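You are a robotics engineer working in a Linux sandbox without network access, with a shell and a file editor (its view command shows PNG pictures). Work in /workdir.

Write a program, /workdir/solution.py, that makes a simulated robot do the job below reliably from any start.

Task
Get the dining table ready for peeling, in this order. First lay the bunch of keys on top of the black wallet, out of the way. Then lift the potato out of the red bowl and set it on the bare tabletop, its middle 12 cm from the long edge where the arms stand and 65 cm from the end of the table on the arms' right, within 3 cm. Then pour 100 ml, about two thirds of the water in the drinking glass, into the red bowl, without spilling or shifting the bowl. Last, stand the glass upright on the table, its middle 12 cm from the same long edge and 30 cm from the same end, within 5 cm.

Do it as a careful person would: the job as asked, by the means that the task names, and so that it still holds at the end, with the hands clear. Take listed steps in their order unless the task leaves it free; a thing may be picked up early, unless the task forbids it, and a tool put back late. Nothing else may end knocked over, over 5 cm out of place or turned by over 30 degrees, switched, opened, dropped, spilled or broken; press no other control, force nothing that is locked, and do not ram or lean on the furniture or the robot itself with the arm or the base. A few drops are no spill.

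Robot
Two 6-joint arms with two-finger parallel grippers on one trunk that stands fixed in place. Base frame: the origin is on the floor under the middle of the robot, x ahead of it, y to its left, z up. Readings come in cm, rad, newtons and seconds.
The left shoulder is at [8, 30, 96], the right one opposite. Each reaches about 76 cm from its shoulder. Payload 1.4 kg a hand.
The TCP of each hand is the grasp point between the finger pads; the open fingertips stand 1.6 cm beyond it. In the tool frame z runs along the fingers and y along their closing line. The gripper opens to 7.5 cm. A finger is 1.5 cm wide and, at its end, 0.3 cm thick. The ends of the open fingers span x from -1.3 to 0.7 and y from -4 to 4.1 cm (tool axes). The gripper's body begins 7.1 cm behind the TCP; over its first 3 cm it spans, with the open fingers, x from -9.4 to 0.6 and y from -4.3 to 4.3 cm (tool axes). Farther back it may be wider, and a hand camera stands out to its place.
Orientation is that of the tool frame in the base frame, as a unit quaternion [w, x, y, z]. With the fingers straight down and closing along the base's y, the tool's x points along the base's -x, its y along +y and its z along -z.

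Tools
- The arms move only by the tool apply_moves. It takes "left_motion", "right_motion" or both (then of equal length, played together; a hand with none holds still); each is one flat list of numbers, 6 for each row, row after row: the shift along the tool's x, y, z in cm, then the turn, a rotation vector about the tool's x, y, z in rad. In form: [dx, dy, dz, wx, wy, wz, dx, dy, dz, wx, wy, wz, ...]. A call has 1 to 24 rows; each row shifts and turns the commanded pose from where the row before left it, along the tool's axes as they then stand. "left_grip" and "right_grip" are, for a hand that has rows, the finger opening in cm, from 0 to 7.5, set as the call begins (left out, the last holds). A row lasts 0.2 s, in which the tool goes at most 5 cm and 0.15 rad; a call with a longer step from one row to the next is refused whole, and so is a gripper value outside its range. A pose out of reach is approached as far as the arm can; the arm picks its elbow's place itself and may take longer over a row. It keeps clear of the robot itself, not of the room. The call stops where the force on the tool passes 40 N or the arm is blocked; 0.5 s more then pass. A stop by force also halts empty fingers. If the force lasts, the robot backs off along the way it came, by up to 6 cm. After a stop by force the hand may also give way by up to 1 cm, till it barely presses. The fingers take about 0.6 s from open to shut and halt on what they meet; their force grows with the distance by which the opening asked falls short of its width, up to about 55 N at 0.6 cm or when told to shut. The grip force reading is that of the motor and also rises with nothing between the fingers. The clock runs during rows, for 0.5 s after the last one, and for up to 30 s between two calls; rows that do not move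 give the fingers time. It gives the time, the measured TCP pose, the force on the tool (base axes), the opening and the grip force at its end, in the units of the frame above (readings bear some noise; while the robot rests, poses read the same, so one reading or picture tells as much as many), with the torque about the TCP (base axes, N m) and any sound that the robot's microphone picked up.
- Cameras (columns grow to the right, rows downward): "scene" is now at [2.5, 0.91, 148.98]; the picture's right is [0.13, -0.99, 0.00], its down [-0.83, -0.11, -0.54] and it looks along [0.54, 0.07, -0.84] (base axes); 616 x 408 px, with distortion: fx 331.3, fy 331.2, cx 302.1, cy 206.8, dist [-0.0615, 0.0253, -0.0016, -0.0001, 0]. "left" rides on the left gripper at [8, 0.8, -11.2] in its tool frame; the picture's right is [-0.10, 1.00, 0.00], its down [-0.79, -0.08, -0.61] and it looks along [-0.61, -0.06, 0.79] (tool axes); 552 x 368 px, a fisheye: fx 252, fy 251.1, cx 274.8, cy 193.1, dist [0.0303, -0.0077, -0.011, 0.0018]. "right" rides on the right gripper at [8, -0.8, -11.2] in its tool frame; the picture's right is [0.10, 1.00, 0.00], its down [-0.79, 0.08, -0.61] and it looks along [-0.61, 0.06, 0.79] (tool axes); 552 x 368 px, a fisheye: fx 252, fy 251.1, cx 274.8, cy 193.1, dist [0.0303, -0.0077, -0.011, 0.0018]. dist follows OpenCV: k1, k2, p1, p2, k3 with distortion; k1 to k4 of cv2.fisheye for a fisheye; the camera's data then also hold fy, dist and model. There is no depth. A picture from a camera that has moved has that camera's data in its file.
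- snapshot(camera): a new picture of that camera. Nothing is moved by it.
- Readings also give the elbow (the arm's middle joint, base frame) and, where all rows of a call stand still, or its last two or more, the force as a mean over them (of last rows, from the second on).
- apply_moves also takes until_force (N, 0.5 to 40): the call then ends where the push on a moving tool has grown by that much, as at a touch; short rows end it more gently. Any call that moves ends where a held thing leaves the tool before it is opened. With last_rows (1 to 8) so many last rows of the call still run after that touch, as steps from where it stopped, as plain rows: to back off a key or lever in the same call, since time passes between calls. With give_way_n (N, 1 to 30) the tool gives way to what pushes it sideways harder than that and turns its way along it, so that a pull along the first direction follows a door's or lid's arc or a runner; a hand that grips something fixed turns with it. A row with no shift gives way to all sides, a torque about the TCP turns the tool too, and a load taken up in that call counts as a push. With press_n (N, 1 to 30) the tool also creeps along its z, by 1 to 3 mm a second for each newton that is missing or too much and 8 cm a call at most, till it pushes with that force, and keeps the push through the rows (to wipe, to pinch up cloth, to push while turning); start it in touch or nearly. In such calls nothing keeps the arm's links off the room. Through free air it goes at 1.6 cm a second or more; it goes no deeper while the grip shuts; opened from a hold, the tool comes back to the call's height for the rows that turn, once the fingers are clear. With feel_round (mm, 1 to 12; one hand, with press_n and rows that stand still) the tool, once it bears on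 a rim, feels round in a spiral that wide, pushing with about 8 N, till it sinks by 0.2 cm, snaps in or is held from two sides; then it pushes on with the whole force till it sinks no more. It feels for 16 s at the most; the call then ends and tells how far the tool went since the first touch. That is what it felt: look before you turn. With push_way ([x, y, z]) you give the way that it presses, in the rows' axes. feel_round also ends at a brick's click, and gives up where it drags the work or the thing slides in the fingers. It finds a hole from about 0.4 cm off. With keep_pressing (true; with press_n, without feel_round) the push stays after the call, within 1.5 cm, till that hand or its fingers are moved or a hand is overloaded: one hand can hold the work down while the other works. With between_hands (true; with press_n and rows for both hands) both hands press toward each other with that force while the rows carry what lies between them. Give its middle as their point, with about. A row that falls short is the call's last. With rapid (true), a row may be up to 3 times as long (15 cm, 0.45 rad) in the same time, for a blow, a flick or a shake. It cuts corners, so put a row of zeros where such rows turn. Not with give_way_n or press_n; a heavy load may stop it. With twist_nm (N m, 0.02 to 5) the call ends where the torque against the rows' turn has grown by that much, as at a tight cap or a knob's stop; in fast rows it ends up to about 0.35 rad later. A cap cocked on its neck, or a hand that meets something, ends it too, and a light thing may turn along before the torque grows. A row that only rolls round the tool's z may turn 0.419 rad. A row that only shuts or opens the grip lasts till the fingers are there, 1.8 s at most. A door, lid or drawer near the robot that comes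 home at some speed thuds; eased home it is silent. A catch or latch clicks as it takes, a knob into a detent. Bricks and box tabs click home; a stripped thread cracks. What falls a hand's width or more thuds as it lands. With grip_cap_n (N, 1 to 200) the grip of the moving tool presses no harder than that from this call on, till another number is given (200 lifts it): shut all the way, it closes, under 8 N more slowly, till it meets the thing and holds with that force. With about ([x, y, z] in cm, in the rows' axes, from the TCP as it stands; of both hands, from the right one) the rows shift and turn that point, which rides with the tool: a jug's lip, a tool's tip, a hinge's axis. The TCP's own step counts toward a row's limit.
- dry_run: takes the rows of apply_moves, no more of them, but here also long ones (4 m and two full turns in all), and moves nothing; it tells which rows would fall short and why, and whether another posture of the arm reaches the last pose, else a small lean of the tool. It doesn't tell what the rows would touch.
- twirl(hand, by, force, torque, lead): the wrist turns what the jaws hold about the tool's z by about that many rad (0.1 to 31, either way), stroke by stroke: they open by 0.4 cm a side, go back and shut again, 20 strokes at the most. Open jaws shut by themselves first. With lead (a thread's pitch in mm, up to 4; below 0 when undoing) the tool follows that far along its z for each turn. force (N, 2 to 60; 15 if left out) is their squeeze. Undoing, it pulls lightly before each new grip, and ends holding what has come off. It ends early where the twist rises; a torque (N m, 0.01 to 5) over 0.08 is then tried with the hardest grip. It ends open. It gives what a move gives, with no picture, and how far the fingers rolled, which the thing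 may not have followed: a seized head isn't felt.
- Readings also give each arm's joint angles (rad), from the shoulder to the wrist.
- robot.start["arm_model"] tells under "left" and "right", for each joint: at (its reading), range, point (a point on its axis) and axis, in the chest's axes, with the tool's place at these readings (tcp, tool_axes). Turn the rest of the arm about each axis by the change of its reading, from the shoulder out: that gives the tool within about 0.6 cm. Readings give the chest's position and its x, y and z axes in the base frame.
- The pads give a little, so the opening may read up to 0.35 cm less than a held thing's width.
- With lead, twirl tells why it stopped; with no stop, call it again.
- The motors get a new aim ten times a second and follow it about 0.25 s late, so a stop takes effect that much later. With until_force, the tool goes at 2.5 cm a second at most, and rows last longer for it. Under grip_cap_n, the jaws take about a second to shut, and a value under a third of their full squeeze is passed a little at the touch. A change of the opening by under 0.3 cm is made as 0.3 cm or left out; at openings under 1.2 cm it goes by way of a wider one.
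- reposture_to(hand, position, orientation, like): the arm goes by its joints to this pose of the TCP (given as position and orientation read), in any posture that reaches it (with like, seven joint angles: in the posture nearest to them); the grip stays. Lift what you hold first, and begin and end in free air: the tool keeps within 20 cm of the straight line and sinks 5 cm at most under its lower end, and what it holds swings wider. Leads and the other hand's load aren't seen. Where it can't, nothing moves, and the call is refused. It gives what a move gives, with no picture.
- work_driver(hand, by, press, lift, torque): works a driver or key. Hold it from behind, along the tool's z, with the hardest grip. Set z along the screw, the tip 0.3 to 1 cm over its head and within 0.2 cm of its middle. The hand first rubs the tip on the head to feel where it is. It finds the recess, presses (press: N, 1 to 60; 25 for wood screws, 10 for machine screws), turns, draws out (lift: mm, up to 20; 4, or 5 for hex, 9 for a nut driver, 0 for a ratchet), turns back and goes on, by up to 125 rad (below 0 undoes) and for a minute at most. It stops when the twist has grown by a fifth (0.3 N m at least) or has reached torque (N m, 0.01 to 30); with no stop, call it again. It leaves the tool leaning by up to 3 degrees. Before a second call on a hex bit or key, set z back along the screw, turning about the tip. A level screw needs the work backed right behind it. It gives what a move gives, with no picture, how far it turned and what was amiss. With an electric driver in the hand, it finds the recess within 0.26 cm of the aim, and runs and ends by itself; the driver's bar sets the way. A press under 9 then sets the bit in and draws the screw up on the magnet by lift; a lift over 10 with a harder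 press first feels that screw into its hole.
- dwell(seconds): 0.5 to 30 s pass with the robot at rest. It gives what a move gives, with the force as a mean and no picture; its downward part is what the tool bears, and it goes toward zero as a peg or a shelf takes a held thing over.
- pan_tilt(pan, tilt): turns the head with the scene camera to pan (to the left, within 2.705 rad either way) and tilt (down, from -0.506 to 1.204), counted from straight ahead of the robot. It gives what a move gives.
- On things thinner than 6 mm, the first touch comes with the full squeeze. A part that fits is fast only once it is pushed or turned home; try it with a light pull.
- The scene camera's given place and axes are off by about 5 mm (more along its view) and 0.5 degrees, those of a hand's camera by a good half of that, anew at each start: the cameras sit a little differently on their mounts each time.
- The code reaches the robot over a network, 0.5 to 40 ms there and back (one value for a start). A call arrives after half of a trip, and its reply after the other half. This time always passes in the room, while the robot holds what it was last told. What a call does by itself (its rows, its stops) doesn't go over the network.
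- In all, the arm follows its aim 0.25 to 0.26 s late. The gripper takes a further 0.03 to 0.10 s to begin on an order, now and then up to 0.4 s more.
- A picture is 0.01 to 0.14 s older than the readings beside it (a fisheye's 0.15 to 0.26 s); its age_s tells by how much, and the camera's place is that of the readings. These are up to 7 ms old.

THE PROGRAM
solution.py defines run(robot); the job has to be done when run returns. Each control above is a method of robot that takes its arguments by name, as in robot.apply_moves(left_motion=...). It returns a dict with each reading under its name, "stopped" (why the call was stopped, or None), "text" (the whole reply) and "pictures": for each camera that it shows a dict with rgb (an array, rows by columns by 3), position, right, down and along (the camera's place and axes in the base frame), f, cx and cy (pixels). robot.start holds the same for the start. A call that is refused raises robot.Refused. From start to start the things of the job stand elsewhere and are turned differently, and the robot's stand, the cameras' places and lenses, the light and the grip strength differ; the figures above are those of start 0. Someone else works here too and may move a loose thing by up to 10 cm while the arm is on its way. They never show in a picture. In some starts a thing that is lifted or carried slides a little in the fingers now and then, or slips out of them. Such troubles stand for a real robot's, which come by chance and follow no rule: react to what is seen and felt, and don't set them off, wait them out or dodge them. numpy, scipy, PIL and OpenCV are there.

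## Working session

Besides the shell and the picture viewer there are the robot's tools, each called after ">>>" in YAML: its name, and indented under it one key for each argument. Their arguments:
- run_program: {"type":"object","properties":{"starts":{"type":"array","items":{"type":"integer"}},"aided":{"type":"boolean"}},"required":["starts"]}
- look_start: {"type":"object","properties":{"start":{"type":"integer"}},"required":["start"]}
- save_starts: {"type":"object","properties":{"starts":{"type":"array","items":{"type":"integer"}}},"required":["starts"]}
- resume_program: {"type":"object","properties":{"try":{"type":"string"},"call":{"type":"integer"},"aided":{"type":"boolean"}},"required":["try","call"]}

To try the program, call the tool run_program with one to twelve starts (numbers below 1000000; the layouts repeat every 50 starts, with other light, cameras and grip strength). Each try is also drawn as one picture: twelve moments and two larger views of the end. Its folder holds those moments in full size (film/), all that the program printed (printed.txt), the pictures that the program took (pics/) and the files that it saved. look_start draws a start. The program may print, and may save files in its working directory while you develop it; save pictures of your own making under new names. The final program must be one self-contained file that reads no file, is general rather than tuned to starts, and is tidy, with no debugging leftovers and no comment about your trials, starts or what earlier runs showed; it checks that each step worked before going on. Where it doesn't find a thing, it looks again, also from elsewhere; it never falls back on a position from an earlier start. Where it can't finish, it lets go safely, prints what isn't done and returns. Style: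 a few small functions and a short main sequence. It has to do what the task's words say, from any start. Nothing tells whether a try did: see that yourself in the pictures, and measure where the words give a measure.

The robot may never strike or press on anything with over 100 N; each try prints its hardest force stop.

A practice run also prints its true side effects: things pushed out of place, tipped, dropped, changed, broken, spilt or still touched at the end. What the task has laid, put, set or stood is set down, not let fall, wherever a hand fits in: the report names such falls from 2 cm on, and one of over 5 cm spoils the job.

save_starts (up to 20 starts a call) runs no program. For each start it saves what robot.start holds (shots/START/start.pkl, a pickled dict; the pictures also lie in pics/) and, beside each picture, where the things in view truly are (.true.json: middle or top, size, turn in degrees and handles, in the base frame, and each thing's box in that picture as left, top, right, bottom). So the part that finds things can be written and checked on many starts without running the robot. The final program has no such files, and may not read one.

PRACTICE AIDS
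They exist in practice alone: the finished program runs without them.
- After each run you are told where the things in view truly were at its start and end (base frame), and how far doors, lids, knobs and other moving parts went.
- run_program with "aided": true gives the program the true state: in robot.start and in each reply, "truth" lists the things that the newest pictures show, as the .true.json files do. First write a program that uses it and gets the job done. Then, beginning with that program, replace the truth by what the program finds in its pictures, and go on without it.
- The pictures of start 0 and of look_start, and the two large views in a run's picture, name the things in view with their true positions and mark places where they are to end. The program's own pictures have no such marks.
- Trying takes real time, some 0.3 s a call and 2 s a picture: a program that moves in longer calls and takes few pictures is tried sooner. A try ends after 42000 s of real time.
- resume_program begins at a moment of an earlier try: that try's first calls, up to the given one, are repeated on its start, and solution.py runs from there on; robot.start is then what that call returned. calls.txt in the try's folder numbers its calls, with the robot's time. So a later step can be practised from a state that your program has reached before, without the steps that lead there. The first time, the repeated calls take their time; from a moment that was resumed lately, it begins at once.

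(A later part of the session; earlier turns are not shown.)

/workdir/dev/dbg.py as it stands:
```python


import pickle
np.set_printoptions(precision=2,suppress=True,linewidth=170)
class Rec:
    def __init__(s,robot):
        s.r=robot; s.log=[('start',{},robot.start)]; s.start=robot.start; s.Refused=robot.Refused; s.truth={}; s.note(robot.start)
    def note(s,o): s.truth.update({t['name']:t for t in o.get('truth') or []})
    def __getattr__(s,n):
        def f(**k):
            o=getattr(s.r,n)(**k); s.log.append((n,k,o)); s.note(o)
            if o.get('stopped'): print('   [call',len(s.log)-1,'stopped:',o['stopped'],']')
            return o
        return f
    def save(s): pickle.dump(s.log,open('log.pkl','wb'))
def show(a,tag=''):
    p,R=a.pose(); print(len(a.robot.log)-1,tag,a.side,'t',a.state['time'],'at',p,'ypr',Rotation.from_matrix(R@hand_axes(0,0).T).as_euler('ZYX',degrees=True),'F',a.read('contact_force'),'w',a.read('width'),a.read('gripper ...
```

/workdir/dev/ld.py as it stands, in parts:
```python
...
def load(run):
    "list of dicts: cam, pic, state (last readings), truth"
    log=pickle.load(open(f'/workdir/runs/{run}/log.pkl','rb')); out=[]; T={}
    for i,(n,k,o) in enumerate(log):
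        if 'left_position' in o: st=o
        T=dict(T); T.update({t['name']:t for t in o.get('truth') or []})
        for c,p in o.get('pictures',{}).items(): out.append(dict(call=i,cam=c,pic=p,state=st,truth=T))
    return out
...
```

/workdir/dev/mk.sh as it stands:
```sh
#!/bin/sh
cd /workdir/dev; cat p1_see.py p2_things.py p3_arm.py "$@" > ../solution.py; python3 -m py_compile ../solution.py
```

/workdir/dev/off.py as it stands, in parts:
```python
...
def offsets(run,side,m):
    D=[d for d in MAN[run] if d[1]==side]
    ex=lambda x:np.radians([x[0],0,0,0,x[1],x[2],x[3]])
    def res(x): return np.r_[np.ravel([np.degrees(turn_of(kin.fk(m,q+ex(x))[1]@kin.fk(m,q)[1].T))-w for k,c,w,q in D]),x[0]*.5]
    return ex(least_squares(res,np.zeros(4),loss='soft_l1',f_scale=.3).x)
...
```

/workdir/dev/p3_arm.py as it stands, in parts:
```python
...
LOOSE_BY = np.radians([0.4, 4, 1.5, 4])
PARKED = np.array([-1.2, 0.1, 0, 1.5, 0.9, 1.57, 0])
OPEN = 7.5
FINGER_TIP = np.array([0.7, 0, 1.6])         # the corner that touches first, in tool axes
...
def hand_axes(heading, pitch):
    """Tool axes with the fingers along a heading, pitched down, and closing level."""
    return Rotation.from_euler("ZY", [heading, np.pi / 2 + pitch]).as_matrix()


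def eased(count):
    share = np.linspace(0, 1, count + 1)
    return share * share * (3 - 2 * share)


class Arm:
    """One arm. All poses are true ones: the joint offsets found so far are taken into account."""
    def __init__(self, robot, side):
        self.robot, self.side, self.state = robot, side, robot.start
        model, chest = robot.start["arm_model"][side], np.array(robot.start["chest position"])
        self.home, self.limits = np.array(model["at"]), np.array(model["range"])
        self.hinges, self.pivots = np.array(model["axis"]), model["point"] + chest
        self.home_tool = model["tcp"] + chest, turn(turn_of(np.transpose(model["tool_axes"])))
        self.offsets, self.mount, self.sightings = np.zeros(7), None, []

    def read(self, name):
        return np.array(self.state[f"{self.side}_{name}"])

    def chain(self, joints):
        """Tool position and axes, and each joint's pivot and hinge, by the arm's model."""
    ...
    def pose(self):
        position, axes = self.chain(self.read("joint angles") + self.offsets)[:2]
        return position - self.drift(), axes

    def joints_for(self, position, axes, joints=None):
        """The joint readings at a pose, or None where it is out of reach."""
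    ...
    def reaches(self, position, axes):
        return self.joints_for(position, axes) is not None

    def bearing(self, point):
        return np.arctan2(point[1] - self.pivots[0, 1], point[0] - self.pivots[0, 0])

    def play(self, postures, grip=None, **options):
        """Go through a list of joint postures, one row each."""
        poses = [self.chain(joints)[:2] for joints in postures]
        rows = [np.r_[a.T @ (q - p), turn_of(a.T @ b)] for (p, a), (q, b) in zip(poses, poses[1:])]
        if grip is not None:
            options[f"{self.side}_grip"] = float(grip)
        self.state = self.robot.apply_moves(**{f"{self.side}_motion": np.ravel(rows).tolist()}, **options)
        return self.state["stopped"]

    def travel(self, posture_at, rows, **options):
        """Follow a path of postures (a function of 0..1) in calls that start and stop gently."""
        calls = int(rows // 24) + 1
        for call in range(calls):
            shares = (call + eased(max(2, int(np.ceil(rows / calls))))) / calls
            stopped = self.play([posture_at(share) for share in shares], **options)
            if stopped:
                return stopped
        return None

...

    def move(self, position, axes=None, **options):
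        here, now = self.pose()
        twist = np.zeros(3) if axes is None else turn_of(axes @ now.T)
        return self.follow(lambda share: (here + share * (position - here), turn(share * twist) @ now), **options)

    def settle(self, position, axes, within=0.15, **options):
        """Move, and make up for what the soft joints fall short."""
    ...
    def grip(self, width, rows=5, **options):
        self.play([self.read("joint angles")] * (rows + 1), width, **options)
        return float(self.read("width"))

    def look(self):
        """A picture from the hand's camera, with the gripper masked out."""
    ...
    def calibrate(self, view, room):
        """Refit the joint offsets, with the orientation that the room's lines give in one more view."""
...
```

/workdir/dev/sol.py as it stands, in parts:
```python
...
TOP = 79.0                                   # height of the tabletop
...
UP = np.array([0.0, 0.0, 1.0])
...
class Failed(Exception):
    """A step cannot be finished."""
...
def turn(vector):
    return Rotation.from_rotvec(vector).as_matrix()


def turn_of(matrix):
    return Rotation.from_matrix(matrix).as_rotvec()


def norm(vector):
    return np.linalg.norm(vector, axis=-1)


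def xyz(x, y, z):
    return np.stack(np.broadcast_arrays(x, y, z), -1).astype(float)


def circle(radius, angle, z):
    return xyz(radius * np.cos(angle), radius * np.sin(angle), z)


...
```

```bash
cd /workdir/dev; python3 - <<'E'
s=open('p3_arm.py').read()
s=s.replace('''PARKED =''','''STICKING = np.radians([0.2, 0.6, 0, 0.35, 0.35, 0.25, 0.25])    # how far each joint trails its aim
PARKED =''')
s=s.replace('''self.offsets, self.mount, self.sightings = np.zeros(7), None, []''','''self.offsets, self.lead, self.mount, self.sightings = np.zeros(7), np.zeros(7), None, []''')
s=s.replace('''        """Go through a list of joint postures, one row each."""
        poses = [self.chain(joints)[:2] for joints in postures]
''','''        """Go through a list of joint postures, one row each, aiming ahead by the joints' friction."""
        poses = []
        for joints, step in zip(postures, np.diff(postures, axis=0, prepend=postures[:1])):
            self.lead = np.clip(self.lead + 3 * step, -STICKING, STICKING)
            poses.append(self.chain(joints + self.lead)[:2])
''')
s=s.replace('''**options)
        return self.state["stopped"]''','''**options)
        if self.state["stopped"]:
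            self.lead = np.zeros(7)
        return self.state["stopped"]''')
open('p3_arm.py','w').write(s)
E
cat > e6.py <<'E'
def run(robot):
    robot=Rec(robot)
    try: main(robot)
    finally: robot.save()
def lower(arm, position, axes, press):
    arm.settle(position + 1.0 * UP, axes, within=.25)
    for depth in (press, press+.7, press+1.4):
        arm.move(position - depth * UP, axes, speed=3)
        short = arm.pose()[0][2] - position[2] + depth
        if short > 0.45:
            return short
    return 0
def main(robot):
    L,R=Arm(robot,'left'),Arm(robot,'right'); room=np.eye(3); rad=np.radians
    for p,ax in (((36,26,103),hand_axes(0,rad(40))),((38,20,104),hand_axes(rad(-25),rad(50)))):
        L.move(np.array(p,float),ax); L.calibrate(L.look(),room); print(np.degrees(L.offsets),L.mount)
    def T():
        robot.snapshot(camera='left'); t=robot.truth['bunch of keys']; return np.array(t['centre']),rad(t['yaw'])
    def rel():
        t=robot.truth['bunch of keys']; p,A=L.pose(); a=rad(t['yaw']); y=A[:,1]
        return turn(-a*UP)@(p+A@FINGER_TIP-t['centre']),round((t['yaw']-np.degrees(np.arctan2(-y[0],y[1])))%360),t['tilt']
    tb=robot.truth['dining table']['top']; home=xyz(tb[0]-41+7,10,TOP); rnd=np.random.default_rng(int(100*L.read('position')[0]+1e5*abs(L.offsets[4])))
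    V=[(42,8,200),(42,20,20),(78,200,200),(78,12,12),(42,8,20)]
    for i in range(25):
        k,yaw=T(); pitch,c1,c2=V[i%5]; b=L.bearing(k)
        for _ in range(400):
            h=b+rad(rnd.uniform(-50,50)); ax=hand_axes(h,rad(pitch)); g=xyz(k[0],k[1],TOP)+circle(-.6,yaw,0)-ax@FINGER_TIP
            if L.reaches(g+circle(1,b,-2),ax) and L.reaches(g+circle(1,b,5),ax): break
            if _%40==39: pitch-=4
        L.move(g+4*UP,ax,grip=7.5,spin=.6); sh=lower(L,g,ax,.9); before=rel(); z=L.pose()[0][2]
        w=[L.grip(0,8,grip_cap_n=c1)]
        if c2!=c1: w.append(L.grip(0,4,grip_cap_n=c2))
        rise=L.pose()[0][2]-z
        L.move(L.pose()[0]+4*UP,speed=4); show(L,'lift'); w.append(float(L.read('width'))); T(); after=rel()
        if w[-1]>.02:
            for n,at in enumerate((home+[0,-6,0],home)):
                ax=hand_axes(L.bearing(at)+rad(rnd.uniform(-35,35)),rad(min(pitch,70 if at[0]>55 else 78))); g=at-ax@FINGER_TIP
                st=L.move(g+3*UP,ax,speed=8); w.append(float(L.read('width')))
                if st: break
            if not st: lower(L,g,ax,.5)
        print('TRIAL',V[i%5],pitch,'short %.2f'%sh,*before[:2],'rise %.2f'%rise,w,*after,'OK' if len(w)>=4 and not st and w[-1]>.02 else 'LOST')
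        L.grip(7.5); L.move(L.pose()[0]+5*UP); st=None
E
./mk.sh dbg.py e6.py; python3 - <<'E'
import json,glob
for s in range(20):
    t=json.load(open(glob.glob(f'/workdir/shots/{s}/pics/*scene*.true.json')[0])); t=t if isinstance(t,list) else list(t.values())[0]
    d={x['name']:x for x in t}; print(s,*[(n,d[n].get('centre',d[n].get('top'))[:2],d[n]['yaw']) for n in ('bunch of keys','wallet','glass','dining table') if n in d])
E
```

```text
Traceback (most recent call last):
  File "<stdin>", line 4, in <module>
TypeError: 'float' object is not iterable
```

```bash
cd /workdir; python3 - <<'E'
import json,glob
for s in range(20):
    t=json.load(open(glob.glob(f'/workdir/shots/{s}/pics/*scene*.true.json')[0])); t=[v for v in t.values() if isinstance(v,list) and v and isinstance(v[0],dict)][0]
    d={x['name']:x for x in t}; print(s,*[(n[-5:],d[n].get('centre',d[n].get('top'))[:2],d[n]['yaw']) for n in ('bunch of keys','wallet','glass','dining table') if n in d])
E
```

```text
0 (' keys', [55.2, 14.4], 88.0) ('allet', [69.0, 33.9], -4.0) ('glass', [68.0, -39.2], -62.0) ('table', [92.0, 10.0], -180.0)
1 (' keys', [65.5, 7.4], 179.0) ('allet', [51.3, 37.5], 40.0) ('glass', [53.1, -31.7], 25.0) ('table', [87.0, 10.0], -180.0)
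2 (' keys', [67.7, 23.8], 73.0) ('allet', [54.6, 31.0], 49.0) ('glass', [63.7, -35.4], 107.0) ('table', [87.0, 10.0], -180.0)
3 (' keys', [67.5, 13.4], -12.0) ('allet', [64.9, 35.5], -107.0) ('glass', [62.7, -44.4], -46.0) ('table', [87.0, 5.0], -180.0)
4 (' keys', [49.0, 6.7], 179.0) ('allet', [56.0, 26.7], 17.0) ('glass', [53.8, -43.0], -154.0) ('table', [87.0, 5.0], -180.0)
5 (' keys', [66.0, 9.8], -77.0) ('allet', [53.2, 14.8], -107.0) ('glass', [57.0, -40.4], 1.0) ('table', [87.0, 5.0], -180.0)
6 (' keys', [66.3, 0.8], 48.0) ('allet', [55.9, 29.2], -180.0) ('glass', [55.9, -53.3], -144.0) ('table', [87.0, 0.0], -180.0)
7 (' keys', [51.8, 5.6], -17.0) ('allet', [53.4, 24.4], 139.0) ('glass', [60.4, -51.1], 86.0) ('table', [87.0, 5.0], -180.0)
8 (' keys', [55.9, -3.7], 180.0) ('allet', [57.2, 33.2], 122.0) ('glass', [58.6, -40.4], 177.0) ('table', [92.0, 0.0], -180.0)
9 (' keys', [62.6, 18.4], 169.0) ('allet', [56.4, 31.8], 29.0) ('glass', [72.3, -38.8], -28.0) ('table', [87.0, 10.0], -180.0)
10 (' keys', [48.9, 10.3], 13.0) ('allet', [64.0, 34.7], 125.0) ('glass', [66.2, -30.0], -116.0) ('table', [87.0, 10.0], -180.0)
11 (' keys', [63.2, 12.1], 23.0) ('allet', [61.0, 36.4], 109.0) ('glass', [68.1, -40.5], -55.0) ('table', [87.0, 10.0], -180.0)
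12 (' keys', [58.8, 16.9], -148.0) ('allet', [71.1, 28.3], 84.0) ('glass', [74.3, -34.9], 173.0) ('table', [92.0, 5.0], -180.0)
13 (' keys', [63.9, 13.4], -101.0) ('allet', [60.5, 28.3], -76.0) ('glass', [50.8, -46.6], 167.0) ('table', [87.0, 5.0], -180.0)
14 (' keys', [57.6, 0.2], 108.0) ('allet', [61.3, 20.2], 105.0) ('glass', [64.2, -31.4], -73.0) ('table', [87.0, 5.0], -180.0)
15 (' keys', [54.1, 5.4], 168.0) ('allet', [61.5, 17.8], -53.0) ('glass', [62.4, -38.3], -90.0) ('table', [87.0, 10.0], -180.0)
16 (' keys', [56.1, 2.2], -46.0) ('allet', [56.5, 33.3], 48.0) ('glass', [50.1, -44.4], 10.0) ('table', [87.0, 5.0], -180.0)
17 (' keys', [65.7, 2.8], -98.0) ('allet', [61.7, 24.2], 25.0) ('glass', [63.6, -41.3], 59.0) ('table', [87.0, 5.0], -180.0)
18 (' keys', [63.4, 15.2], -170.0) ('allet', [67.5, 31.2], 35.0) ('glass', [63.3, -55.1], 155.0) ('table', [92.0, 0.0], -180.0)
19 (' keys', [53.2, 16.7], -134.0) ('allet', [53.0, 40.7], 92.0) ('glass', [54.1, -34.0], -100.0) ('table', [87.0, 10.0], -180.0)
```

>>> run_program:
  starts: [1,9,10,11]
  aided: true

```text
start 1: the program crashed; ended at 27 s after 19 calls; force stops 0; side effects: none; picture: runs/009_start1/film.png
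truly, at the start (base frame, cm): bunch of keys middle [65.5, 7.4, 79.3], turned 179.0 degrees; wallet middle [51.3, 37.5, 79.9], turned 40.0 degrees; potato middle [61.0, -13.0, 81.7], turned 180.0 degrees; dining table top [87.0, 10.0, 79.0], turned -180.0 degrees; glass middle [53.1, -31.7, 84.5], turned 25.0 degrees; bowl middle [61.0, -13.0, 82.0], turned -180.0 degrees; charging plug middle [79.8, 30.4, 79.4], turned -108.0 degrees
truly, at the end (base frame, cm): bunch of keys middle [57.9, 6.2, 79.3], turned 166.0 degrees; wallet middle [51.3, 37.5, 79.9], turned 40.0 degrees; potato middle [61.0, -13.0, 81.7], turned 180.0 degrees; dining table top [87.0, 10.0, 79.0], turned -180.0 degrees; glass middle [53.1, -31.7, 84.5], turned 25.0 degrees; bowl middle [61.0, -13.0, 82.0], turned -180.0 degrees; charging plug middle [79.8, 30.4, 79.4], turned -108.0 degrees; phone middle [88.4, 27.7, 79.4], turned -108.0 degrees
[ 0.08  0.    0.    0.    0.7  -1.41 -2.53] [ 0.24 -0.13 -0.24]
[-0.11  0.    0.    0.    0.61 -1.41 -2.43] [ 0.24 -0.13 -0.24]
13 lift left t 21.1 at [65.21  7.57 82.39] ypr [-45.37  42.93  -1.34] F [ 5.4 -1.4 -3.6] w 4.27 48.9
   [call 15 stopped: stopped in row 8 (left hand): the held thing left the tool; the commanded pose is now the measured one ]
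TRIAL (42, 8, 200) 42 short 1.11 [-1.27  0.42 -0.06] 220 rise -0.08 [4.35, 4.28, 4.27, 0.0] [-1.26  1.   -0.11] 206 4 LOST
Traceback (most recent call last):
  File "solution.py", line 503, in run
    try: main(robot)
         ~~~~^^^^^^^
  File "solution.py", line 530, in main
    L.move(g+4*UP,ax,grip=7.5,spin=.6); sh=lower(L,g,ax,.9); before=rel(); z=L.pose()[0][2]
    ~~~~~~^^^^^^^^^^^^^^^^^^^^^^^^^^^^
  File "solution.py", line 427, in move
    return self.follow(lambda share: (here + share * (position - here), turn(share * twist) @ now), **options)
           ~~~~~~~~~~~^^^^^^^^^^^^^^^^^^^^^^^^^^^^^^^^^^^^^^^^^^^^^^^^^^^^^^^^^^^^^^^^^^^^^^^^^^^^^^^^^^^^^^^^
  File "solution.py", line 422, in follow
    return self.travel(posture_at, 5 * max(norm(q - p) / speed, norm(turn_of(b @ a.T)) / spin), **options)
           ~~~~~~~~~~~^^^^^^^^^^^^^^^^^^^^^^^^^^^^^^^^^^^^^^^^^^^^^^^^^^^^^^^^^^^^^^^^^^^^^^^^^^^^^^^^^^^^
  File "solution.py", line 402, in travel
    stopped = self.play([posture_at(share) for share in shares], **options)
  File "solution.py", line 392, in play
    self.state = self.robot.apply_moves(**{f"{self.side}_motion": np.ravel(rows).tolist()}, **options)
                 ~~~~~~~~~~~~~~~~~~~~~~^^^^^^^^^^^^^^^^^^^^^^^^^^^^^^^^^^^^^^^^^^^^^^^^^^^^^^^^^^^^^^^
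  File "solution.py", line 494, in f
    o=getattr(s.r,n)(**k); s.log.append((n,k,o)); s.note(o)
Refused: row 3 steps farther than a row can; nothing moved

start 9: the program crashed; ended at 33 s after 23 calls; force stops 0; side effects: none; picture: runs/009_start9/film.png
truly, at the start (base frame, cm): bunch of keys middle [62.6, 18.4, 79.3], turned 169.0 degrees; wallet middle [56.4, 31.8, 79.9], turned 29.0 degrees; potato middle [61.0, -13.0, 81.7], turned 180.0 degrees; dining table top [87.0, 10.0, 79.0], turned -180.0 degrees; glass middle [72.3, -38.8, 84.5], turned -28.0 degrees; bowl middle [61.0, -13.0, 82.0], turned -180.0 degrees; charging plug middle [79.8, 30.4, 79.4], turned -108.0 degrees
truly, at the end (base frame, cm): bunch of keys middle [51.1, 11.0, 79.3], turned 152.0 degrees; wallet middle [56.4, 31.8, 79.9], turned 29.0 degrees; potato middle [61.0, -13.0, 81.7], turned 180.0 degrees; dining table top [87.0, 10.0, 79.0], turned -180.0 degrees; glass middle [72.3, -38.8, 84.5], turned -28.0 degrees; bowl middle [61.0, -13.0, 82.0], turned -180.0 degrees; charging plug middle [79.8, 30.4, 79.4], turned -108.0 degrees; phone middle [88.4, 27.7, 79.4], turned -108.0 degrees
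[-0.    0.    0.    0.    0.8   0.5  -4.43] [-0.16 -0.01  0.08]
[ 0.03  0.    0.    0.    0.81  0.8  -4.24] [-0.16 -0.01  0.08]
13 lift left t 21.9 at [62.49 18.55 83.02] ypr [-8.05 42.48  0.01] F [ 0.5  0.1 -3.1] w 2.4 51.8
TRIAL (42, 8, 200) 42 short 1.04 [-1.05 -0.19 -0.14] 177 rise 0.14 [2.46, 2.4, 2.4, 2.4, 2.4] [-2.67 -0.37  0.02] 164 4 OK
Traceback (most recent call last):
  File "solution.py", line 503, in run
    try: main(robot)
         ~~~~^^^^^^^
  File "solution.py", line 530, in main
    L.move(g+4*UP,ax,grip=7.5,spin=.6); sh=lower(L,g,ax,.9); before=rel(); z=L.pose()[0][2]
    ~~~~~~^^^^^^^^^^^^^^^^^^^^^^^^^^^^
  File "solution.py", line 427, in move
    return self.follow(lambda share: (here + share * (position - here), turn(share * twist) @ now), **options)
           ~~~~~~~~~~~^^^^^^^^^^^^^^^^^^^^^^^^^^^^^^^^^^^^^^^^^^^^^^^^^^^^^^^^^^^^^^^^^^^^^^^^^^^^^^^^^^^^^^^^
  File "solution.py", line 422, in follow
    return self.travel(posture_at, 5 * max(norm(q - p) / speed, norm(turn_of(b @ a.T)) / spin), **options)
           ~~~~~~~~~~~^^^^^^^^^^^^^^^^^^^^^^^^^^^^^^^^^^^^^^^^^^^^^^^^^^^^^^^^^^^^^^^^^^^^^^^^^^^^^^^^^^^^
  File "solution.py", line 402, in travel
    stopped = self.play([posture_at(share) for share in shares], **options)
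  File "solution.py", line 392, in play
    self.state = self.robot.apply_moves(**{f"{self.side}_motion": np.ravel(rows).tolist()}, **options)
                 ~~~~~~~~~~~~~~~~~~~~~~^^^^^^^^^^^^^^^^^^^^^^^^^^^^^^^^^^^^^^^^^^^^^^^^^^^^^^^^^^^^^^^
  File "solution.py", line 494, in f
    o=getattr(s.r,n)(**k); s.log.append((n,k,o)); s.note(o)
Refused: row 4 steps farther than a row can; nothing moved

start 10: the program crashed; ended at 46 s after 33 calls; force stops 0; side effects: none; picture: runs/009_start10/film.png
truly, at the start (base frame, cm): bunch of keys middle [48.9, 10.3, 79.3], turned 13.0 degrees; wallet middle [64.0, 34.7, 79.9], turned 125.0 degrees; potato middle [61.0, -13.0, 81.7], turned 180.0 degrees; dining table top [87.0, 10.0, 79.0], turned -180.0 degrees; glass middle [66.2, -30.0, 84.5], turned -116.0 degrees; bowl middle [61.0, -13.0, 82.0], turned -180.0 degrees; charging plug middle [79.8, 30.4, 79.4], turned -108.0 degrees
truly, at the end (base frame, cm): bunch of keys middle [55.3, 10.1, 79.3], turned 13.0 degrees; wallet middle [64.0, 34.7, 79.9], turned 125.0 degrees; potato middle [61.0, -13.0, 81.7], turned 180.0 degrees; dining table top [87.0, 10.0, 79.0], turned -180.0 degrees; glass middle [66.2, -30.0, 84.5], turned -116.0 degrees; bowl middle [61.0, -13.0, 82.0], turned -180.0 degrees; charging plug middle [79.8, 30.4, 79.4], turned -108.0 degrees; phone middle [88.4, 27.7, 79.4], turned -108.0 degrees
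[-0.05  0.    0.    0.    1.17  0.71  1.17] [-0.43  0.04 -0.11]
[-0.1   0.    0.    0.    1.2   0.82  1.35] [-0.43  0.04 -0.11]
13 lift left t 20.0 at [47.28 10.04 83.21] ypr [ 9.04 42.47  1.25] F [-0.6  0.5 -3.3] w 4.26 49.3
TRIAL (42, 8, 200) 42 short 0.81 [-0.66 -0.03 -0.39] 5 rise 0.01 [4.32, 4.26, 4.26, 4.26, 4.26] [-1.09  0.19 -0.18] 25 2 OK
   [call 27 stopped: stopped in row 3 (left hand): the held thing left the tool; the commanded pose is now the measured one ]
28 lift left t 42.5 at [53.95  9.75 84.62] ypr [-9.48 39.14 -0.61] F [ 1.2 -1.9 -4. ] w 0.0 16.1
TRIAL (42, 20, 20) 42 short 0.80 [-0.46 -0.1  -0.39] 31 rise 0.90 [2.28, 0.0] [-0.66 -0.35  3.77] 22 0 LOST
Traceback (most recent call last):
  File "solution.py", line 503, in run
    try: main(robot)
         ~~~~^^^^^^^
  File "solution.py", line 530, in main
    L.move(g+4*UP,ax,grip=7.5,spin=.6); sh=lower(L,g,ax,.9); before=rel(); z=L.pose()[0][2]
    ~~~~~~^^^^^^^^^^^^^^^^^^^^^^^^^^^^
  File "solution.py", line 427, in move
    return self.follow(lambda share: (here + share * (position - here), turn(share * twist) @ now), **options)
           ~~~~~~~~~~~^^^^^^^^^^^^^^^^^^^^^^^^^^^^^^^^^^^^^^^^^^^^^^^^^^^^^^^^^^^^^^^^^^^^^^^^^^^^^^^^^^^^^^^^
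  File "solution.py", line 422, in follow
    return self.travel(posture_at, 5 * max(norm(q - p) / speed, norm(turn_of(b @ a.T)) / spin), **options)
           ~~~~~~~~~~~^^^^^^^^^^^^^^^^^^^^^^^^^^^^^^^^^^^^^^^^^^^^^^^^^^^^^^^^^^^^^^^^^^^^^^^^^^^^^^^^^^^^
  File "solution.py", line 402, in travel
    stopped = self.play([posture_at(share) for share in shares], **options)
  File "solution.py", line 392, in play
    self.state = self.robot.apply_moves(**{f"{self.side}_motion": np.ravel(rows).tolist()}, **options)
                 ~~~~~~~~~~~~~~~~~~~~~~^^^^^^^^^^^^^^^^^^^^^^^^^^^^^^^^^^^^^^^^^^^^^^^^^^^^^^^^^^^^^^^
  File "solution.py", line 494, in f
    o=getattr(s.r,n)(**k); s.log.append((n,k,o)); s.note(o)
Refused: row 4 steps farther than a row can; nothing moved

start 11: the program crashed; ended at 48 s after 34 calls; force stops 0; side effects: none; picture: runs/009_start11/film.png
truly, at the start (base frame, cm): bunch of keys middle [63.2, 12.1, 79.3], turned 23.0 degrees; wallet middle [61.0, 36.4, 79.9], turned 109.0 degrees; potato middle [61.0, -13.0, 81.7], turned 180.0 degrees; dining table top [87.0, 10.0, 79.0], turned -180.0 degrees; glass middle [68.1, -40.5, 84.5], turned -55.0 degrees; bowl middle [61.0, -13.0, 82.0], turned -180.0 degrees; charging plug middle [79.8, 30.4, 79.4], turned -108.0 degrees
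truly, at the end (base frame, cm): bunch of keys middle [54.4, 10.1, 79.3], turned 19.0 degrees; wallet middle [61.0, 36.4, 79.9], turned 109.0 degrees; potato middle [61.0, -13.0, 81.7], turned 180.0 degrees; dining table top [87.0, 10.0, 79.0], turned -180.0 degrees; glass middle [68.1, -40.5, 84.5], turned -55.0 degrees; bowl middle [61.0, -13.0, 82.0], turned -180.0 degrees; charging plug middle [79.8, 30.4, 79.4], turned -108.0 degrees; phone middle [88.4, 27.7, 79.4], turned -108.0 degrees
[ 0.03  0.    0.    0.    2.44 -0.77  0.8 ] [0.09 0.42 0.05]
[ 0.06  0.    0.    0.    2.41 -0.39  1.02] [0.09 0.42 0.05]
   [call 14 stopped: stopped in row 2 (left hand): the held thing left the tool; the commanded pose is now the measured one ]
15 lift left t 23.5 at [62.88 11.67 84.67] ypr [-20.8   38.88   0.07] F [-0.1 -0.2 -3.1] w 0.0 41.2
TRIAL (42, 8, 200) 42 short 1.07 [-0.   -0.39 -0.11] 42 rise 0.57 [3.48, 0.0, 0.0] [-0.61 -1.61  3.82] 46 0 LOST
24 lift left t 36.2 at [62.04 12.77 82.83] ypr [ 7.21 43.37  0.72] F [-0.6  0.1 -2.6] w 4.32 16.6
TRIAL (42, 20, 20) 42 short 0.98 [-0.51 -0.12 -0.21] 18 rise -0.05 [4.32, 4.32, 4.32, 4.32] [-1.17  0.02  0.02] 27 3 OK
Traceback (most recent call last):
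  File "solution.py", line 503, in run
    try: main(robot)
         ~~~~^^^^^^^
  File "solution.py", line 530, in main
    L.move(g+4*UP,ax,grip=7.5,spin=.6); sh=lower(L,g,ax,.9); before=rel(); z=L.pose()[0][2]
    ~~~~~~^^^^^^^^^^^^^^^^^^^^^^^^^^^^
  File "solution.py", line 427, in move
    return self.follow(lambda share: (here + share * (position - here), turn(share * twist) @ now), **options)
           ~~~~~~~~~~~^^^^^^^^^^^^^^^^^^^^^^^^^^^^^^^^^^^^^^^^^^^^^^^^^^^^^^^^^^^^^^^^^^^^^^^^^^^^^^^^^^^^^^^^
  File "solution.py", line 422, in follow
    return self.travel(posture_at, 5 * max(norm(q - p) / speed, norm(turn_of(b @ a.T)) / spin), **options)
           ~~~~~~~~~~~^^^^^^^^^^^^^^^^^^^^^^^^^^^^^^^^^^^^^^^^^^^^^^^^^^^^^^^^^^^^^^^^^^^^^^^^^^^^^^^^^^^^
  File "solution.py", line 402, in travel
    stopped = self.play([posture_at(share) for share in shares], **options)
  File "solution.py", line 392, in play
    self.state = self.robot.apply_moves(**{f"{self.side}_motion": np.ravel(rows).tolist()}, **options)
                 ~~~~~~~~~~~~~~~~~~~~~~^^^^^^^^^^^^^^^^^^^^^^^^^^^^^^^^^^^^^^^^^^^^^^^^^^^^^^^^^^^^^^^
  File "solution.py", line 494, in f
    o=getattr(s.r,n)(**k); s.log.append((n,k,o)); s.note(o)
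Refused: row 4 steps farther than a row can; nothing moved
```

```bash
cd /workdir; for r in runs/009_*; do echo $r; grep TRIAL $r/printed.txt | sort -s -k2,4 | cut -c7-; done; grep lift runs/009_start1/printed.txt | head -5
```

```text
runs/009_start1
(42, 8, 200) 42 short 1.11 [-1.27  0.42 -0.06] 220 rise -0.08 [4.35, 4.28, 4.27, 0.0] [-1.26  1.   -0.11] 206 4 LOST
runs/009_start10
(42, 20, 20) 42 short 0.80 [-0.46 -0.1  -0.39] 31 rise 0.90 [2.28, 0.0] [-0.66 -0.35  3.77] 22 0 LOST
(42, 8, 200) 42 short 0.81 [-0.66 -0.03 -0.39] 5 rise 0.01 [4.32, 4.26, 4.26, 4.26, 4.26] [-1.09  0.19 -0.18] 25 2 OK
runs/009_start11
(42, 20, 20) 42 short 0.98 [-0.51 -0.12 -0.21] 18 rise -0.05 [4.32, 4.32, 4.32, 4.32] [-1.17  0.02  0.02] 27 3 OK
(42, 8, 200) 42 short 1.07 [-0.   -0.39 -0.11] 42 rise 0.57 [3.48, 0.0, 0.0] [-0.61 -1.61  3.82] 46 0 LOST
runs/009_start9
(42, 8, 200) 42 short 1.04 [-1.05 -0.19 -0.14] 177 rise 0.14 [2.46, 2.4, 2.4, 2.4, 2.4] [-2.67 -0.37  0.02] 164 4 OK
13 lift left t 21.1 at [65.21  7.57 82.39] ypr [-45.37  42.93  -1.34] F [ 5.4 -1.4 -3.6] w 4.27 48.9
```

```bash
cd /workdir/dev; python3 - <<'E'
s=open('p3_arm.py').read()
a=s.index('    def travel('); b=s.index('    def move(')
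s=s[:a]+'''    def travel(self, posture_at, speed=12, spin=0.35, **options):
        """Follow a path of postures (a function of 0..1) at a mean speed in cm/s and rad/s, in gentle calls."""
        poses = [self.chain(posture_at(share))[:2] for share in np.linspace(0, 1, 9)]
        rows = 40 * max(max(norm(q - p) / speed, norm(turn_of(b @ a.T)) / spin)
                        for (p, a), (q, b) in zip(poses, poses[1:]))
        calls = int(rows // 24) + 1
        for call in range(calls):
            shares = (call + eased(max(2, int(np.ceil(rows / calls))))) / calls
            stopped = self.play([posture_at(share) for share in shares], **options)
            if stopped:
                return stopped
        return None

    def swing(self, joints):
        start = self.read("joint angles")
        return self.travel(lambda share: start + share * (joints - start))

    def follow(self, pose_at, **options):
        """Follow a path of poses (a function of 0..1)."""
        start = self.read("joint angles")

        def posture_at(share):
            joints = self.joints_for(*pose_at(share), start) if share else start
            if joints is None:
                raise Failed(f"the {self.side} arm does not reach far enough")
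            return joints

        return self.travel(posture_at, **options)

'''+s[b:]
open('p3_arm.py','w').write(s)
E
sed -i 's/,spin=.6//' e6.py; ./mk.sh dbg.py e6.py
```

```text
(no output)
```

>>> run_program:
  starts: [1,9,10,11]
  aided: true

```text
start 1: the program crashed; ended at 61 s after 44 calls; force stops 0; side effects: keys is still touched; picture: runs/010_start1/film.png
truly, at the start (base frame, cm): bunch of keys middle [65.5, 7.4, 79.3], turned 179.0 degrees; wallet middle [51.3, 37.5, 79.9], turned 40.0 degrees; potato middle [61.0, -13.0, 81.7], turned 180.0 degrees; dining table top [87.0, 10.0, 79.0], turned -180.0 degrees; glass middle [53.1, -31.7, 84.5], turned 25.0 degrees; bowl middle [61.0, -13.0, 82.0], turned -180.0 degrees; charging plug middle [79.8, 30.4, 79.4], turned -108.0 degrees
truly, at the end (base frame, cm): bunch of keys middle [52.0, 9.5, 82.7], turned -143.0 degrees; wallet middle [51.3, 37.5, 79.9], turned 40.0 degrees; potato middle [61.0, -13.0, 81.7], turned 180.0 degrees; dining table top [87.0, 10.0, 79.0], turned -180.0 degrees; glass middle [53.1, -31.7, 84.5], turned 25.0 degrees; bowl middle [61.0, -13.0, 82.0], turned -180.0 degrees; charging plug middle [79.8, 30.4, 79.4], turned -108.0 degrees; phone middle [88.4, 27.7, 79.4], turned -108.0 degrees
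[ 0.09  0.    0.    0.    0.7  -1.46 -2.46] [ 0.33 -0.12 -0.2 ]
[-0.05  0.    0.    0.    0.58 -1.39 -2.41] [ 0.33 -0.12 -0.2 ]
14 lift left t 21.7 at [65.15  7.73 82.45] ypr [-26.32  43.78  -0.29] F [-0.1  0.6 -3.2] w 4.32 48.4
TRIAL (42, 8, 200) 42 short 1.08 [-0.76  0.05 -0.12] 205 rise -0.09 [4.4, 4.35, 4.32, 4.31, 4.31] [-0.78  0.63  0.04] 203 6 OK
28 lift left t 40.8 at [52.44 11.22 83.11] ypr [-40.44  42.78  -1.18] F [-1.4 -0.6 -4.4] w 4.33 16.9
TRIAL (42, 20, 20) 42 short 0.77 [-1.01  0.32 -0.41] 220 rise 0.10 [4.33, 4.33, 4.33, 4.33] [-1.28  0.53 -0.19] 210 6 OK
43 lift left t 61.3 at [52.89  9.83 84.5 ] ypr [-37.35  77.76  -1.34] F [-6.2  1.7 -1.4] w 4.35 52.4
Traceback (most recent call last):
  File "solution.py", line 505, in run
    try: main(robot)
         ~~~~^^^^^^^
  File "solution.py", line 540, in main
    st=L.move(g+3*UP,ax,speed=8); w.append(float(L.read('width')))
  File "solution.py", line 429, in move
    return self.follow(lambda share: (here + share * (position - here), turn(share * twist) @ now), **options)
           ~~~~~~~~~~~^^^^^^^^^^^^^^^^^^^^^^^^^^^^^^^^^^^^^^^^^^^^^^^^^^^^^^^^^^^^^^^^^^^^^^^^^^^^^^^^^^^^^^^^
  File "solution.py", line 424, in follow
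    return self.travel(posture_at, **options)
           ~~~~~~~~~~~^^^^^^^^^^^^^^^^^^^^^^^
  File "solution.py", line 399, in travel
    poses = [self.chain(posture_at(share))[:2] for share in np.linspace(0, 1, 9)]
                        ~~~~~~~~~~^^^^^^^
  File "solution.py", line 421, in posture_at
    raise Failed(f"the {self.side} arm does not reach far enough")
<run_path>.Failed: the left arm does not reach far enough

start 9: the program crashed; ended at 64 s after 42 calls; force stops 0; side effects: keys is still touched; picture: runs/010_start9/film.png
truly, at the start (base frame, cm): bunch of keys middle [62.6, 18.4, 79.3], turned 169.0 degrees; wallet middle [56.4, 31.8, 79.9], turned 29.0 degrees; potato middle [61.0, -13.0, 81.7], turned 180.0 degrees; dining table top [87.0, 10.0, 79.0], turned -180.0 degrees; glass middle [72.3, -38.8, 84.5], turned -28.0 degrees; bowl middle [61.0, -13.0, 82.0], turned -180.0 degrees; charging plug middle [79.8, 30.4, 79.4], turned -108.0 degrees
truly, at the end (base frame, cm): bunch of keys middle [52.0, 9.5, 82.1], turned -151.0 degrees; wallet middle [56.4, 31.8, 79.9], turned 29.0 degrees; potato middle [61.0, -13.0, 81.7], turned 180.0 degrees; dining table top [87.0, 10.0, 79.0], turned -180.0 degrees; glass middle [72.3, -38.8, 84.5], turned -28.0 degrees; bowl middle [61.0, -13.0, 82.0], turned -180.0 degrees; charging plug middle [79.8, 30.4, 79.4], turned -108.0 degrees; phone middle [88.4, 27.7, 79.4], turned -108.0 degrees
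[-0.    0.    0.    0.    1.03  0.48 -4.39] [-0.16 -0.02  0.05]
[-0.03  0.    0.    0.    1.    0.67 -4.27] [-0.16 -0.02  0.05]
   [call 12 stopped: stopped in row 2 (left hand): the held thing left the tool; the commanded pose is now the measured one ]
13 lift left t 20.7 at [63.02 18.24 84.04] ypr [33.98 40.55  0.51] F [ 1.3  0.1 -2.7] w 0.04 53.9
TRIAL (42, 8, 200) 42 short 1.02 [-1.29 -0.12 -0.16] 138 rise 0.49 [4.07, 0.04, 0.04, 0.04, 0.04] [-1.68 -1.07  0.37] 157 2 OK
27 lift left t 43.5 at [51.94  8.47 83.21] ypr [-65.09  42.23  -1.11] F [ 1.2  0.5 -3.3] w 4.29 15.9
TRIAL (42, 20, 20) 42 short 0.91 [-0.62 -0.15 -0.29] 195 rise 0.05 [4.29, 4.29, 4.29, 4.29] [-1.43  0.61 -0.09] 205 2 OK
41 lift left t 64.0 at [53.11 10.1  83.97] ypr [-28.27  77.73  -0.52] F [-4.2  1.9 -1.6] w 4.18 53.8
Traceback (most recent call last):
  File "solution.py", line 505, in run
    try: main(robot)
         ~~~~^^^^^^^
  File "solution.py", line 540, in main
    st=L.move(g+3*UP,ax,speed=8); w.append(float(L.read('width')))
  File "solution.py", line 429, in move
    return self.follow(lambda share: (here + share * (position - here), turn(share * twist) @ now), **options)
           ~~~~~~~~~~~^^^^^^^^^^^^^^^^^^^^^^^^^^^^^^^^^^^^^^^^^^^^^^^^^^^^^^^^^^^^^^^^^^^^^^^^^^^^^^^^^^^^^^^^
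  File "solution.py", line 424, in follow
    return self.travel(posture_at, **options)
           ~~~~~~~~~~~^^^^^^^^^^^^^^^^^^^^^^^
  File "solution.py", line 399, in travel
    poses = [self.chain(posture_at(share))[:2] for share in np.linspace(0, 1, 9)]
                        ~~~~~~~~~~^^^^^^^
  File "solution.py", line 421, in posture_at
    raise Failed(f"the {self.side} arm does not reach far enough")
<run_path>.Failed: the left arm does not reach far enough

start 10: the program crashed; ended at 85 s after 55 calls; force stops 0; side effects: none; picture: runs/010_start10/film.png
truly, at the start (base frame, cm): bunch of keys middle [48.9, 10.3, 79.3], turned 13.0 degrees; wallet middle [64.0, 34.7, 79.9], turned 125.0 degrees; potato middle [61.0, -13.0, 81.7], turned 180.0 degrees; dining table top [87.0, 10.0, 79.0], turned -180.0 degrees; glass middle [66.2, -30.0, 84.5], turned -116.0 degrees; bowl middle [61.0, -13.0, 82.0], turned -180.0 degrees; charging plug middle [79.8, 30.4, 79.4], turned -108.0 degrees
truly, at the end (base frame, cm): bunch of keys middle [53.4, 10.3, 79.3], turned 16.0 degrees; wallet middle [64.0, 34.7, 79.9], turned 125.0 degrees; potato middle [61.0, -13.0, 81.7], turned 180.0 degrees; dining table top [87.0, 10.0, 79.0], turned -180.0 degrees; glass middle [66.2, -30.0, 84.5], turned -116.0 degrees; bowl middle [61.0, -13.0, 82.0], turned -180.0 degrees; charging plug middle [79.8, 30.4, 79.4], turned -108.0 degrees; phone middle [88.4, 27.7, 79.4], turned -108.0 degrees
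[-0.05  0.    0.    0.    1.17  0.72  1.17] [-0.48  0.01 -0.07]
[-0.09  0.    0.    0.    1.16  0.91  1.35] [-0.48  0.01 -0.07]
13 lift left t 20.1 at [47.3  10.08 83.06] ypr [-2.43 42.89  0.23] F [-0.1  0.  -2.6] w 4.26 49.0
TRIAL (42, 8, 200) 42 short 0.87 [-0.58 -0.12 -0.33] 16 rise -0.07 [4.32, 4.26, 4.26, 4.26, 4.26] [-0.83  0.09 -0.14] 26 3 OK
26 lift left t 38.2 at [52.84  9.96 83.18] ypr [15.96 42.9   1.76] F [-2.9  3.1 -2.5] w 4.29 16.9
TRIAL (42, 20, 20) 42 short 0.92 [-0.53 -0.   -0.27] 17 rise -0.04 [4.32, 4.29, 4.29, 4.29] [-0.81  0.1  -0.22] 24 2 OK
41 lift left t 63.5 at [53.91  9.93 83.72] ypr [-25.25  74.32   0.11] F [-3.6  1.1 -2.4] w 3.4 52.0
TRIAL (78, 200, 200) 74 short 0.91 [-0.47 -0.1  -0.29] 58 rise 0.17 [3.4, 3.4, 3.4, 3.4] [-0.07 -0.57 -0.11] 41 7 OK
54 lift left t 84.8 at [52.77 10.5  83.82] ypr [ 6.61 78.46 -0.71] F [13.1 -5.2 -0.7] w 1.52 0.0
Traceback (most recent call last):
  File "solution.py", line 505, in run
    try: main(robot)
         ~~~~^^^^^^^
  File "solution.py", line 540, in main
    st=L.move(g+3*UP,ax,speed=8); w.append(float(L.read('width')))
  File "solution.py", line 429, in move
    return self.follow(lambda share: (here + share * (position - here), turn(share * twist) @ now), **options)
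           ~~~~~~~~~~~^^^^^^^^^^^^^^^^^^^^^^^^^^^^^^^^^^^^^^^^^^^^^^^^^^^^^^^^^^^^^^^^^^^^^^^^^^^^^^^^^^^^^^^^
  File "solution.py", line 424, in follow
    return self.travel(posture_at, **options)
           ~~~~~~~~~~~^^^^^^^^^^^^^^^^^^^^^^^
  File "solution.py", line 399, in travel
    poses = [self.chain(posture_at(share))[:2] for share in np.linspace(0, 1, 9)]
                        ~~~~~~~~~~^^^^^^^
  File "solution.py", line 421, in posture_at
    raise Failed(f"the {self.side} arm does not reach far enough")
<run_path>.Failed: the left arm does not reach far enough

start 11: the program crashed; ended at 189 s after 127 calls; force stops 1, the hardest at 40 N; side effects: keys is still touched; picture: runs/010_start11/film.png
truly, at the start (base frame, cm): bunch of keys middle [63.2, 12.1, 79.3], turned 23.0 degrees; wallet middle [61.0, 36.4, 79.9], turned 109.0 degrees; potato middle [61.0, -13.0, 81.7], turned 180.0 degrees; dining table top [87.0, 10.0, 79.0], turned -180.0 degrees; glass middle [68.1, -40.5, 84.5], turned -55.0 degrees; bowl middle [61.0, -13.0, 82.0], turned -180.0 degrees; charging plug middle [79.8, 30.4, 79.4], turned -108.0 degrees
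truly, at the end (base frame, cm): bunch of keys middle [52.7, 11.9, 82.1], turned 149.0 degrees; wallet middle [61.0, 36.4, 79.9], turned 109.0 degrees; potato middle [61.0, -13.0, 81.7], turned 180.0 degrees; dining table top [87.0, 10.0, 79.0], turned -180.0 degrees; glass middle [68.1, -40.5, 84.5], turned -55.0 degrees; bowl middle [61.0, -13.0, 82.0], turned -180.0 degrees; charging plug middle [79.8, 30.4, 79.4], turned -108.0 degrees; phone middle [88.4, 27.7, 79.4], turned -108.0 degrees
-0.13  1.03] 10 0 LOST
72 lift left t 109.7 at [50.86 10.93 83.12] ypr [-47.77  42.54  -0.52] F [ 1.2 -0.4 -3. ] w 4.32 16.3
TRIAL (42, 8, 20) 42 short 0.82 [-0.49 -0.   -0.37] 70 rise -0.02 [4.38, 4.32, 4.32, 4.32, 4.32] [-1.25 -0.61 -0.18] 67 6 OK
88 lift left t 130.6 at [53.37 11.3  83.31] ypr [-56.16  42.7   -1.  ] F [ 0.8 -0.8 -2.7] w 4.29 52.8
TRIAL (42, 8, 200) 42 short 0.79 [-0.34 -0.11 -0.41] 81 rise 0.08 [4.38, 4.32, 4.29, 4.29, 4.29] [-1.04 -0.27 -0.09] 68 7 OK
   [call 100 stopped: stopped in row 1 (left hand): the held thing left the tool; the commanded pose is now the measured one ]
101 lift left t 153.3 at [53.44 10.52 84.34] ypr [-55.69  39.95   1.23] F [ 1.1 -0.6 -3.2] w 2.23 16.9
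TRIAL (42, 20, 20) 42 short 0.84 [-0.81 -0.52 -0.34] 137 rise 0.59 [2.23, 2.23, 2.23, 2.23] [-1.9   0.27  0.18] 148 1 OK
   [call 113 stopped: stopped in row 1 (left hand): the force on the tool passed its limit at 40 N (the readings are from after the stop); the commanded pose is now the measured one ]
114 lift left t 171.3 at [53.7  10.72 85.29] ypr [-15.45  77.53  -0.54] F [-4.4  1.1 -1.4] w 0.0 44.2
TRIAL (78, 200, 200) 78 short 0.88 [-0.52  0.1  -0.32] 157 rise 0.75 [0.0, 0.0] [-0.48  0.08  4.27] 148 0 LOST
126 lift left t 189.2 at [53.47 10.36 83.66] ypr [-56.86  77.92  -2.07] F [-3.3  1.7 -1.2] w 4.32 8.7
Traceback (most recent call last):
  File "solution.py", line 505, in run
    try: main(robot)
         ~~~~^^^^^^^
  File "solution.py", line 540, in main
    st=L.move(g+3*UP,ax,speed=8); w.append(float(L.read('width')))
  File "solution.py", line 429, in move
    return self.follow(lambda share: (here + share * (position - here), turn(share * twist) @ now), **options)
           ~~~~~~~~~~~^^^^^^^^^^^^^^^^^^^^^^^^^^^^^^^^^^^^^^^^^^^^^^^^^^^^^^^^^^^^^^^^^^^^^^^^^^^^^^^^^^^^^^^^
  File "solution.py", line 424, in follow
    return self.travel(posture_at, **options)
           ~~~~~~~~~~~^^^^^^^^^^^^^^^^^^^^^^^
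  File "solution.py", line 399, in travel
    poses = [self.chain(posture_at(share))[:2] for share in np.linspace(0, 1, 9)]
                        ~~~~~~~~~~^^^^^^^
  File "solution.py", line 421, in posture_at
    raise Failed(f"the {self.side} arm does not reach far enough")
<run_path>.Failed: the left arm does not reach far enough
```

```bash
cd /workdir; for r in runs/010_*; do echo $r; grep TRIAL $r/printed.txt | sort -s -k2,4 | cut -c7-; done
```

```text
runs/010_start1
(42, 20, 20) 42 short 0.77 [-1.01  0.32 -0.41] 220 rise 0.10 [4.33, 4.33, 4.33, 4.33] [-1.28  0.53 -0.19] 210 6 OK
(42, 8, 200) 42 short 1.08 [-0.76  0.05 -0.12] 205 rise -0.09 [4.4, 4.35, 4.32, 4.31, 4.31] [-0.78  0.63  0.04] 203 6 OK
runs/010_start10
(42, 20, 20) 42 short 0.92 [-0.53 -0.   -0.27] 17 rise -0.04 [4.32, 4.29, 4.29, 4.29] [-0.81  0.1  -0.22] 24 2 OK
(42, 8, 200) 42 short 0.87 [-0.58 -0.12 -0.33] 16 rise -0.07 [4.32, 4.26, 4.26, 4.26, 4.26] [-0.83  0.09 -0.14] 26 3 OK
(78, 200, 200) 74 short 0.91 [-0.47 -0.1  -0.29] 58 rise 0.17 [3.4, 3.4, 3.4, 3.4] [-0.07 -0.57 -0.11] 41 7 OK
runs/010_start11
(42, 20, 20) 42 short 0.90 [-0.26 -0.04 -0.29] 10 rise 0.00 [4.32, 4.32, 4.32, 4.32] [-0.85 -0.08 -0.07] 28 4 OK
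(42, 20, 20) 42 short 0.84 [-0.81 -0.52 -0.34] 137 rise 0.59 [2.23, 2.23, 2.23, 2.23] [-1.9   0.27  0.18] 148 1 OK
(42, 8, 20) 42 short 0.82 [-0.49 -0.   -0.37] 70 rise -0.02 [4.38, 4.32, 4.32, 4.32, 4.32] [-1.25 -0.61 -0.18] 67 6 OK
(42, 8, 200) 42 short 1.03 [-0.34 -0.03 -0.17] 16 rise -0.06 [4.35, 4.26, 4.26, 4.26, 4.26] [-1.16  0.15 -0.01] 27 2 OK
(42, 8, 200) 42 short 0.79 [-0.34 -0.11 -0.41] 81 rise 0.08 [4.38, 4.32, 4.29, 4.29, 4.29] [-1.04 -0.27 -0.09] 68 7 OK
(78, 12, 12) 78 short 0.93 [-0.7  -0.23 -0.27] 23 rise 0.11 [1.91, 0.0] [ 0.41 -0.13  1.03] 10 0 LOST
(78, 200, 200) 74 short 0.94 [-0.69 -0.12 -0.26] 62 rise 0.14 [3.36, 3.36, 3.36, 3.36] [-0.3  -1.    0.05] 44 5 OK
(78, 200, 200) 78 short 0.88 [-0.52  0.1  -0.32] 157 rise 0.75 [0.0, 0.0] [-0.48  0.08  4.27] 148 0 LOST
runs/010_start9
(42, 20, 20) 42 short 0.91 [-0.62 -0.15 -0.29] 195 rise 0.05 [4.29, 4.29, 4.29, 4.29] [-1.43  0.61 -0.09] 205 2 OK
(42, 8, 200) 42 short 1.02 [-1.29 -0.12 -0.16] 138 rise 0.49 [4.07, 0.04, 0.04, 0.04, 0.04] [-1.68 -1.07  0.37] 157 2 OK
```

```bash
cd /workdir/dev
python3 - <<'E'
s=open('e6.py').read()
a=s.index("    V=[")
s=s[:a]+'''    V=[(8,200),(8,25),(14,14)]
    nxt=rnd.uniform(0,180)
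    for i in range(36):
        k,yaw=T(); c1,c2=V[i%3]; b=L.bearing(k); want=nxt; nxt=(nxt+rnd.uniform(25,60))%180; off=rnd.choice([-.3,-.7,-1.1]); st=None
        d=(yaw-rad(want)-b+np.pi/2)%np.pi-np.pi/2
        for f in np.linspace(1,0,20):
            h=b+f*np.clip(d,-rad(55),rad(55)); ax=hand_axes(h,rad(42)); g=xyz(k[0],k[1],TOP)+circle(off,yaw,0)-ax@FINGER_TIP
            if L.reaches(g+circle(1,b,-2),ax) and L.reaches(g+circle(1,b,5),ax): break
        L.move(g+3*UP,ax,grip=7.5,spin=.45); sh=lower(L,g,ax,.9); before=rel(); z=L.pose()[0][2]
        w=[L.grip(0,4,grip_cap_n=c1)]
        if c2!=c1: w.append(L.grip(0,3,grip_cap_n=c2))
        rise=L.pose()[0][2]-z
        L.move(L.pose()[0]+4*UP,speed=4); w.append(float(L.read('width'))); yaw=T()[1]; after=rel()
        if w[-1]>.02:
            d=(rad(nxt)-(yaw-h)+np.pi/2)%np.pi-np.pi/2
            for at,dd in ((home+[4,-6,0],0),(home,np.clip(d,-rad(40),rad(40)))):
                ax=hand_axes(L.bearing(at)+dd,rad(42)); g=at-ax@FINGER_TIP
                st=L.move(g+3*UP,ax,speed=8); w.append(float(L.read('width')))
                if st: break
            if not st: L.move(g-.3*UP,ax,speed=4)
        print('TRIAL %3d'%(before[1]%180),V[i%3],'short %.2f'%sh,*before[:2],'rise %.2f'%rise,w,*after,'OK' if len(w)>=4 and not st and w[-1]>.02 else 'LOST')
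        L.move(L.pose()[0],grip=7.5); L.move(L.pose()[0]+5*UP)
'''
open('e6.py','w').write(s)
E
./mk.sh dbg.py e6.py
```

```text
(no output)
```

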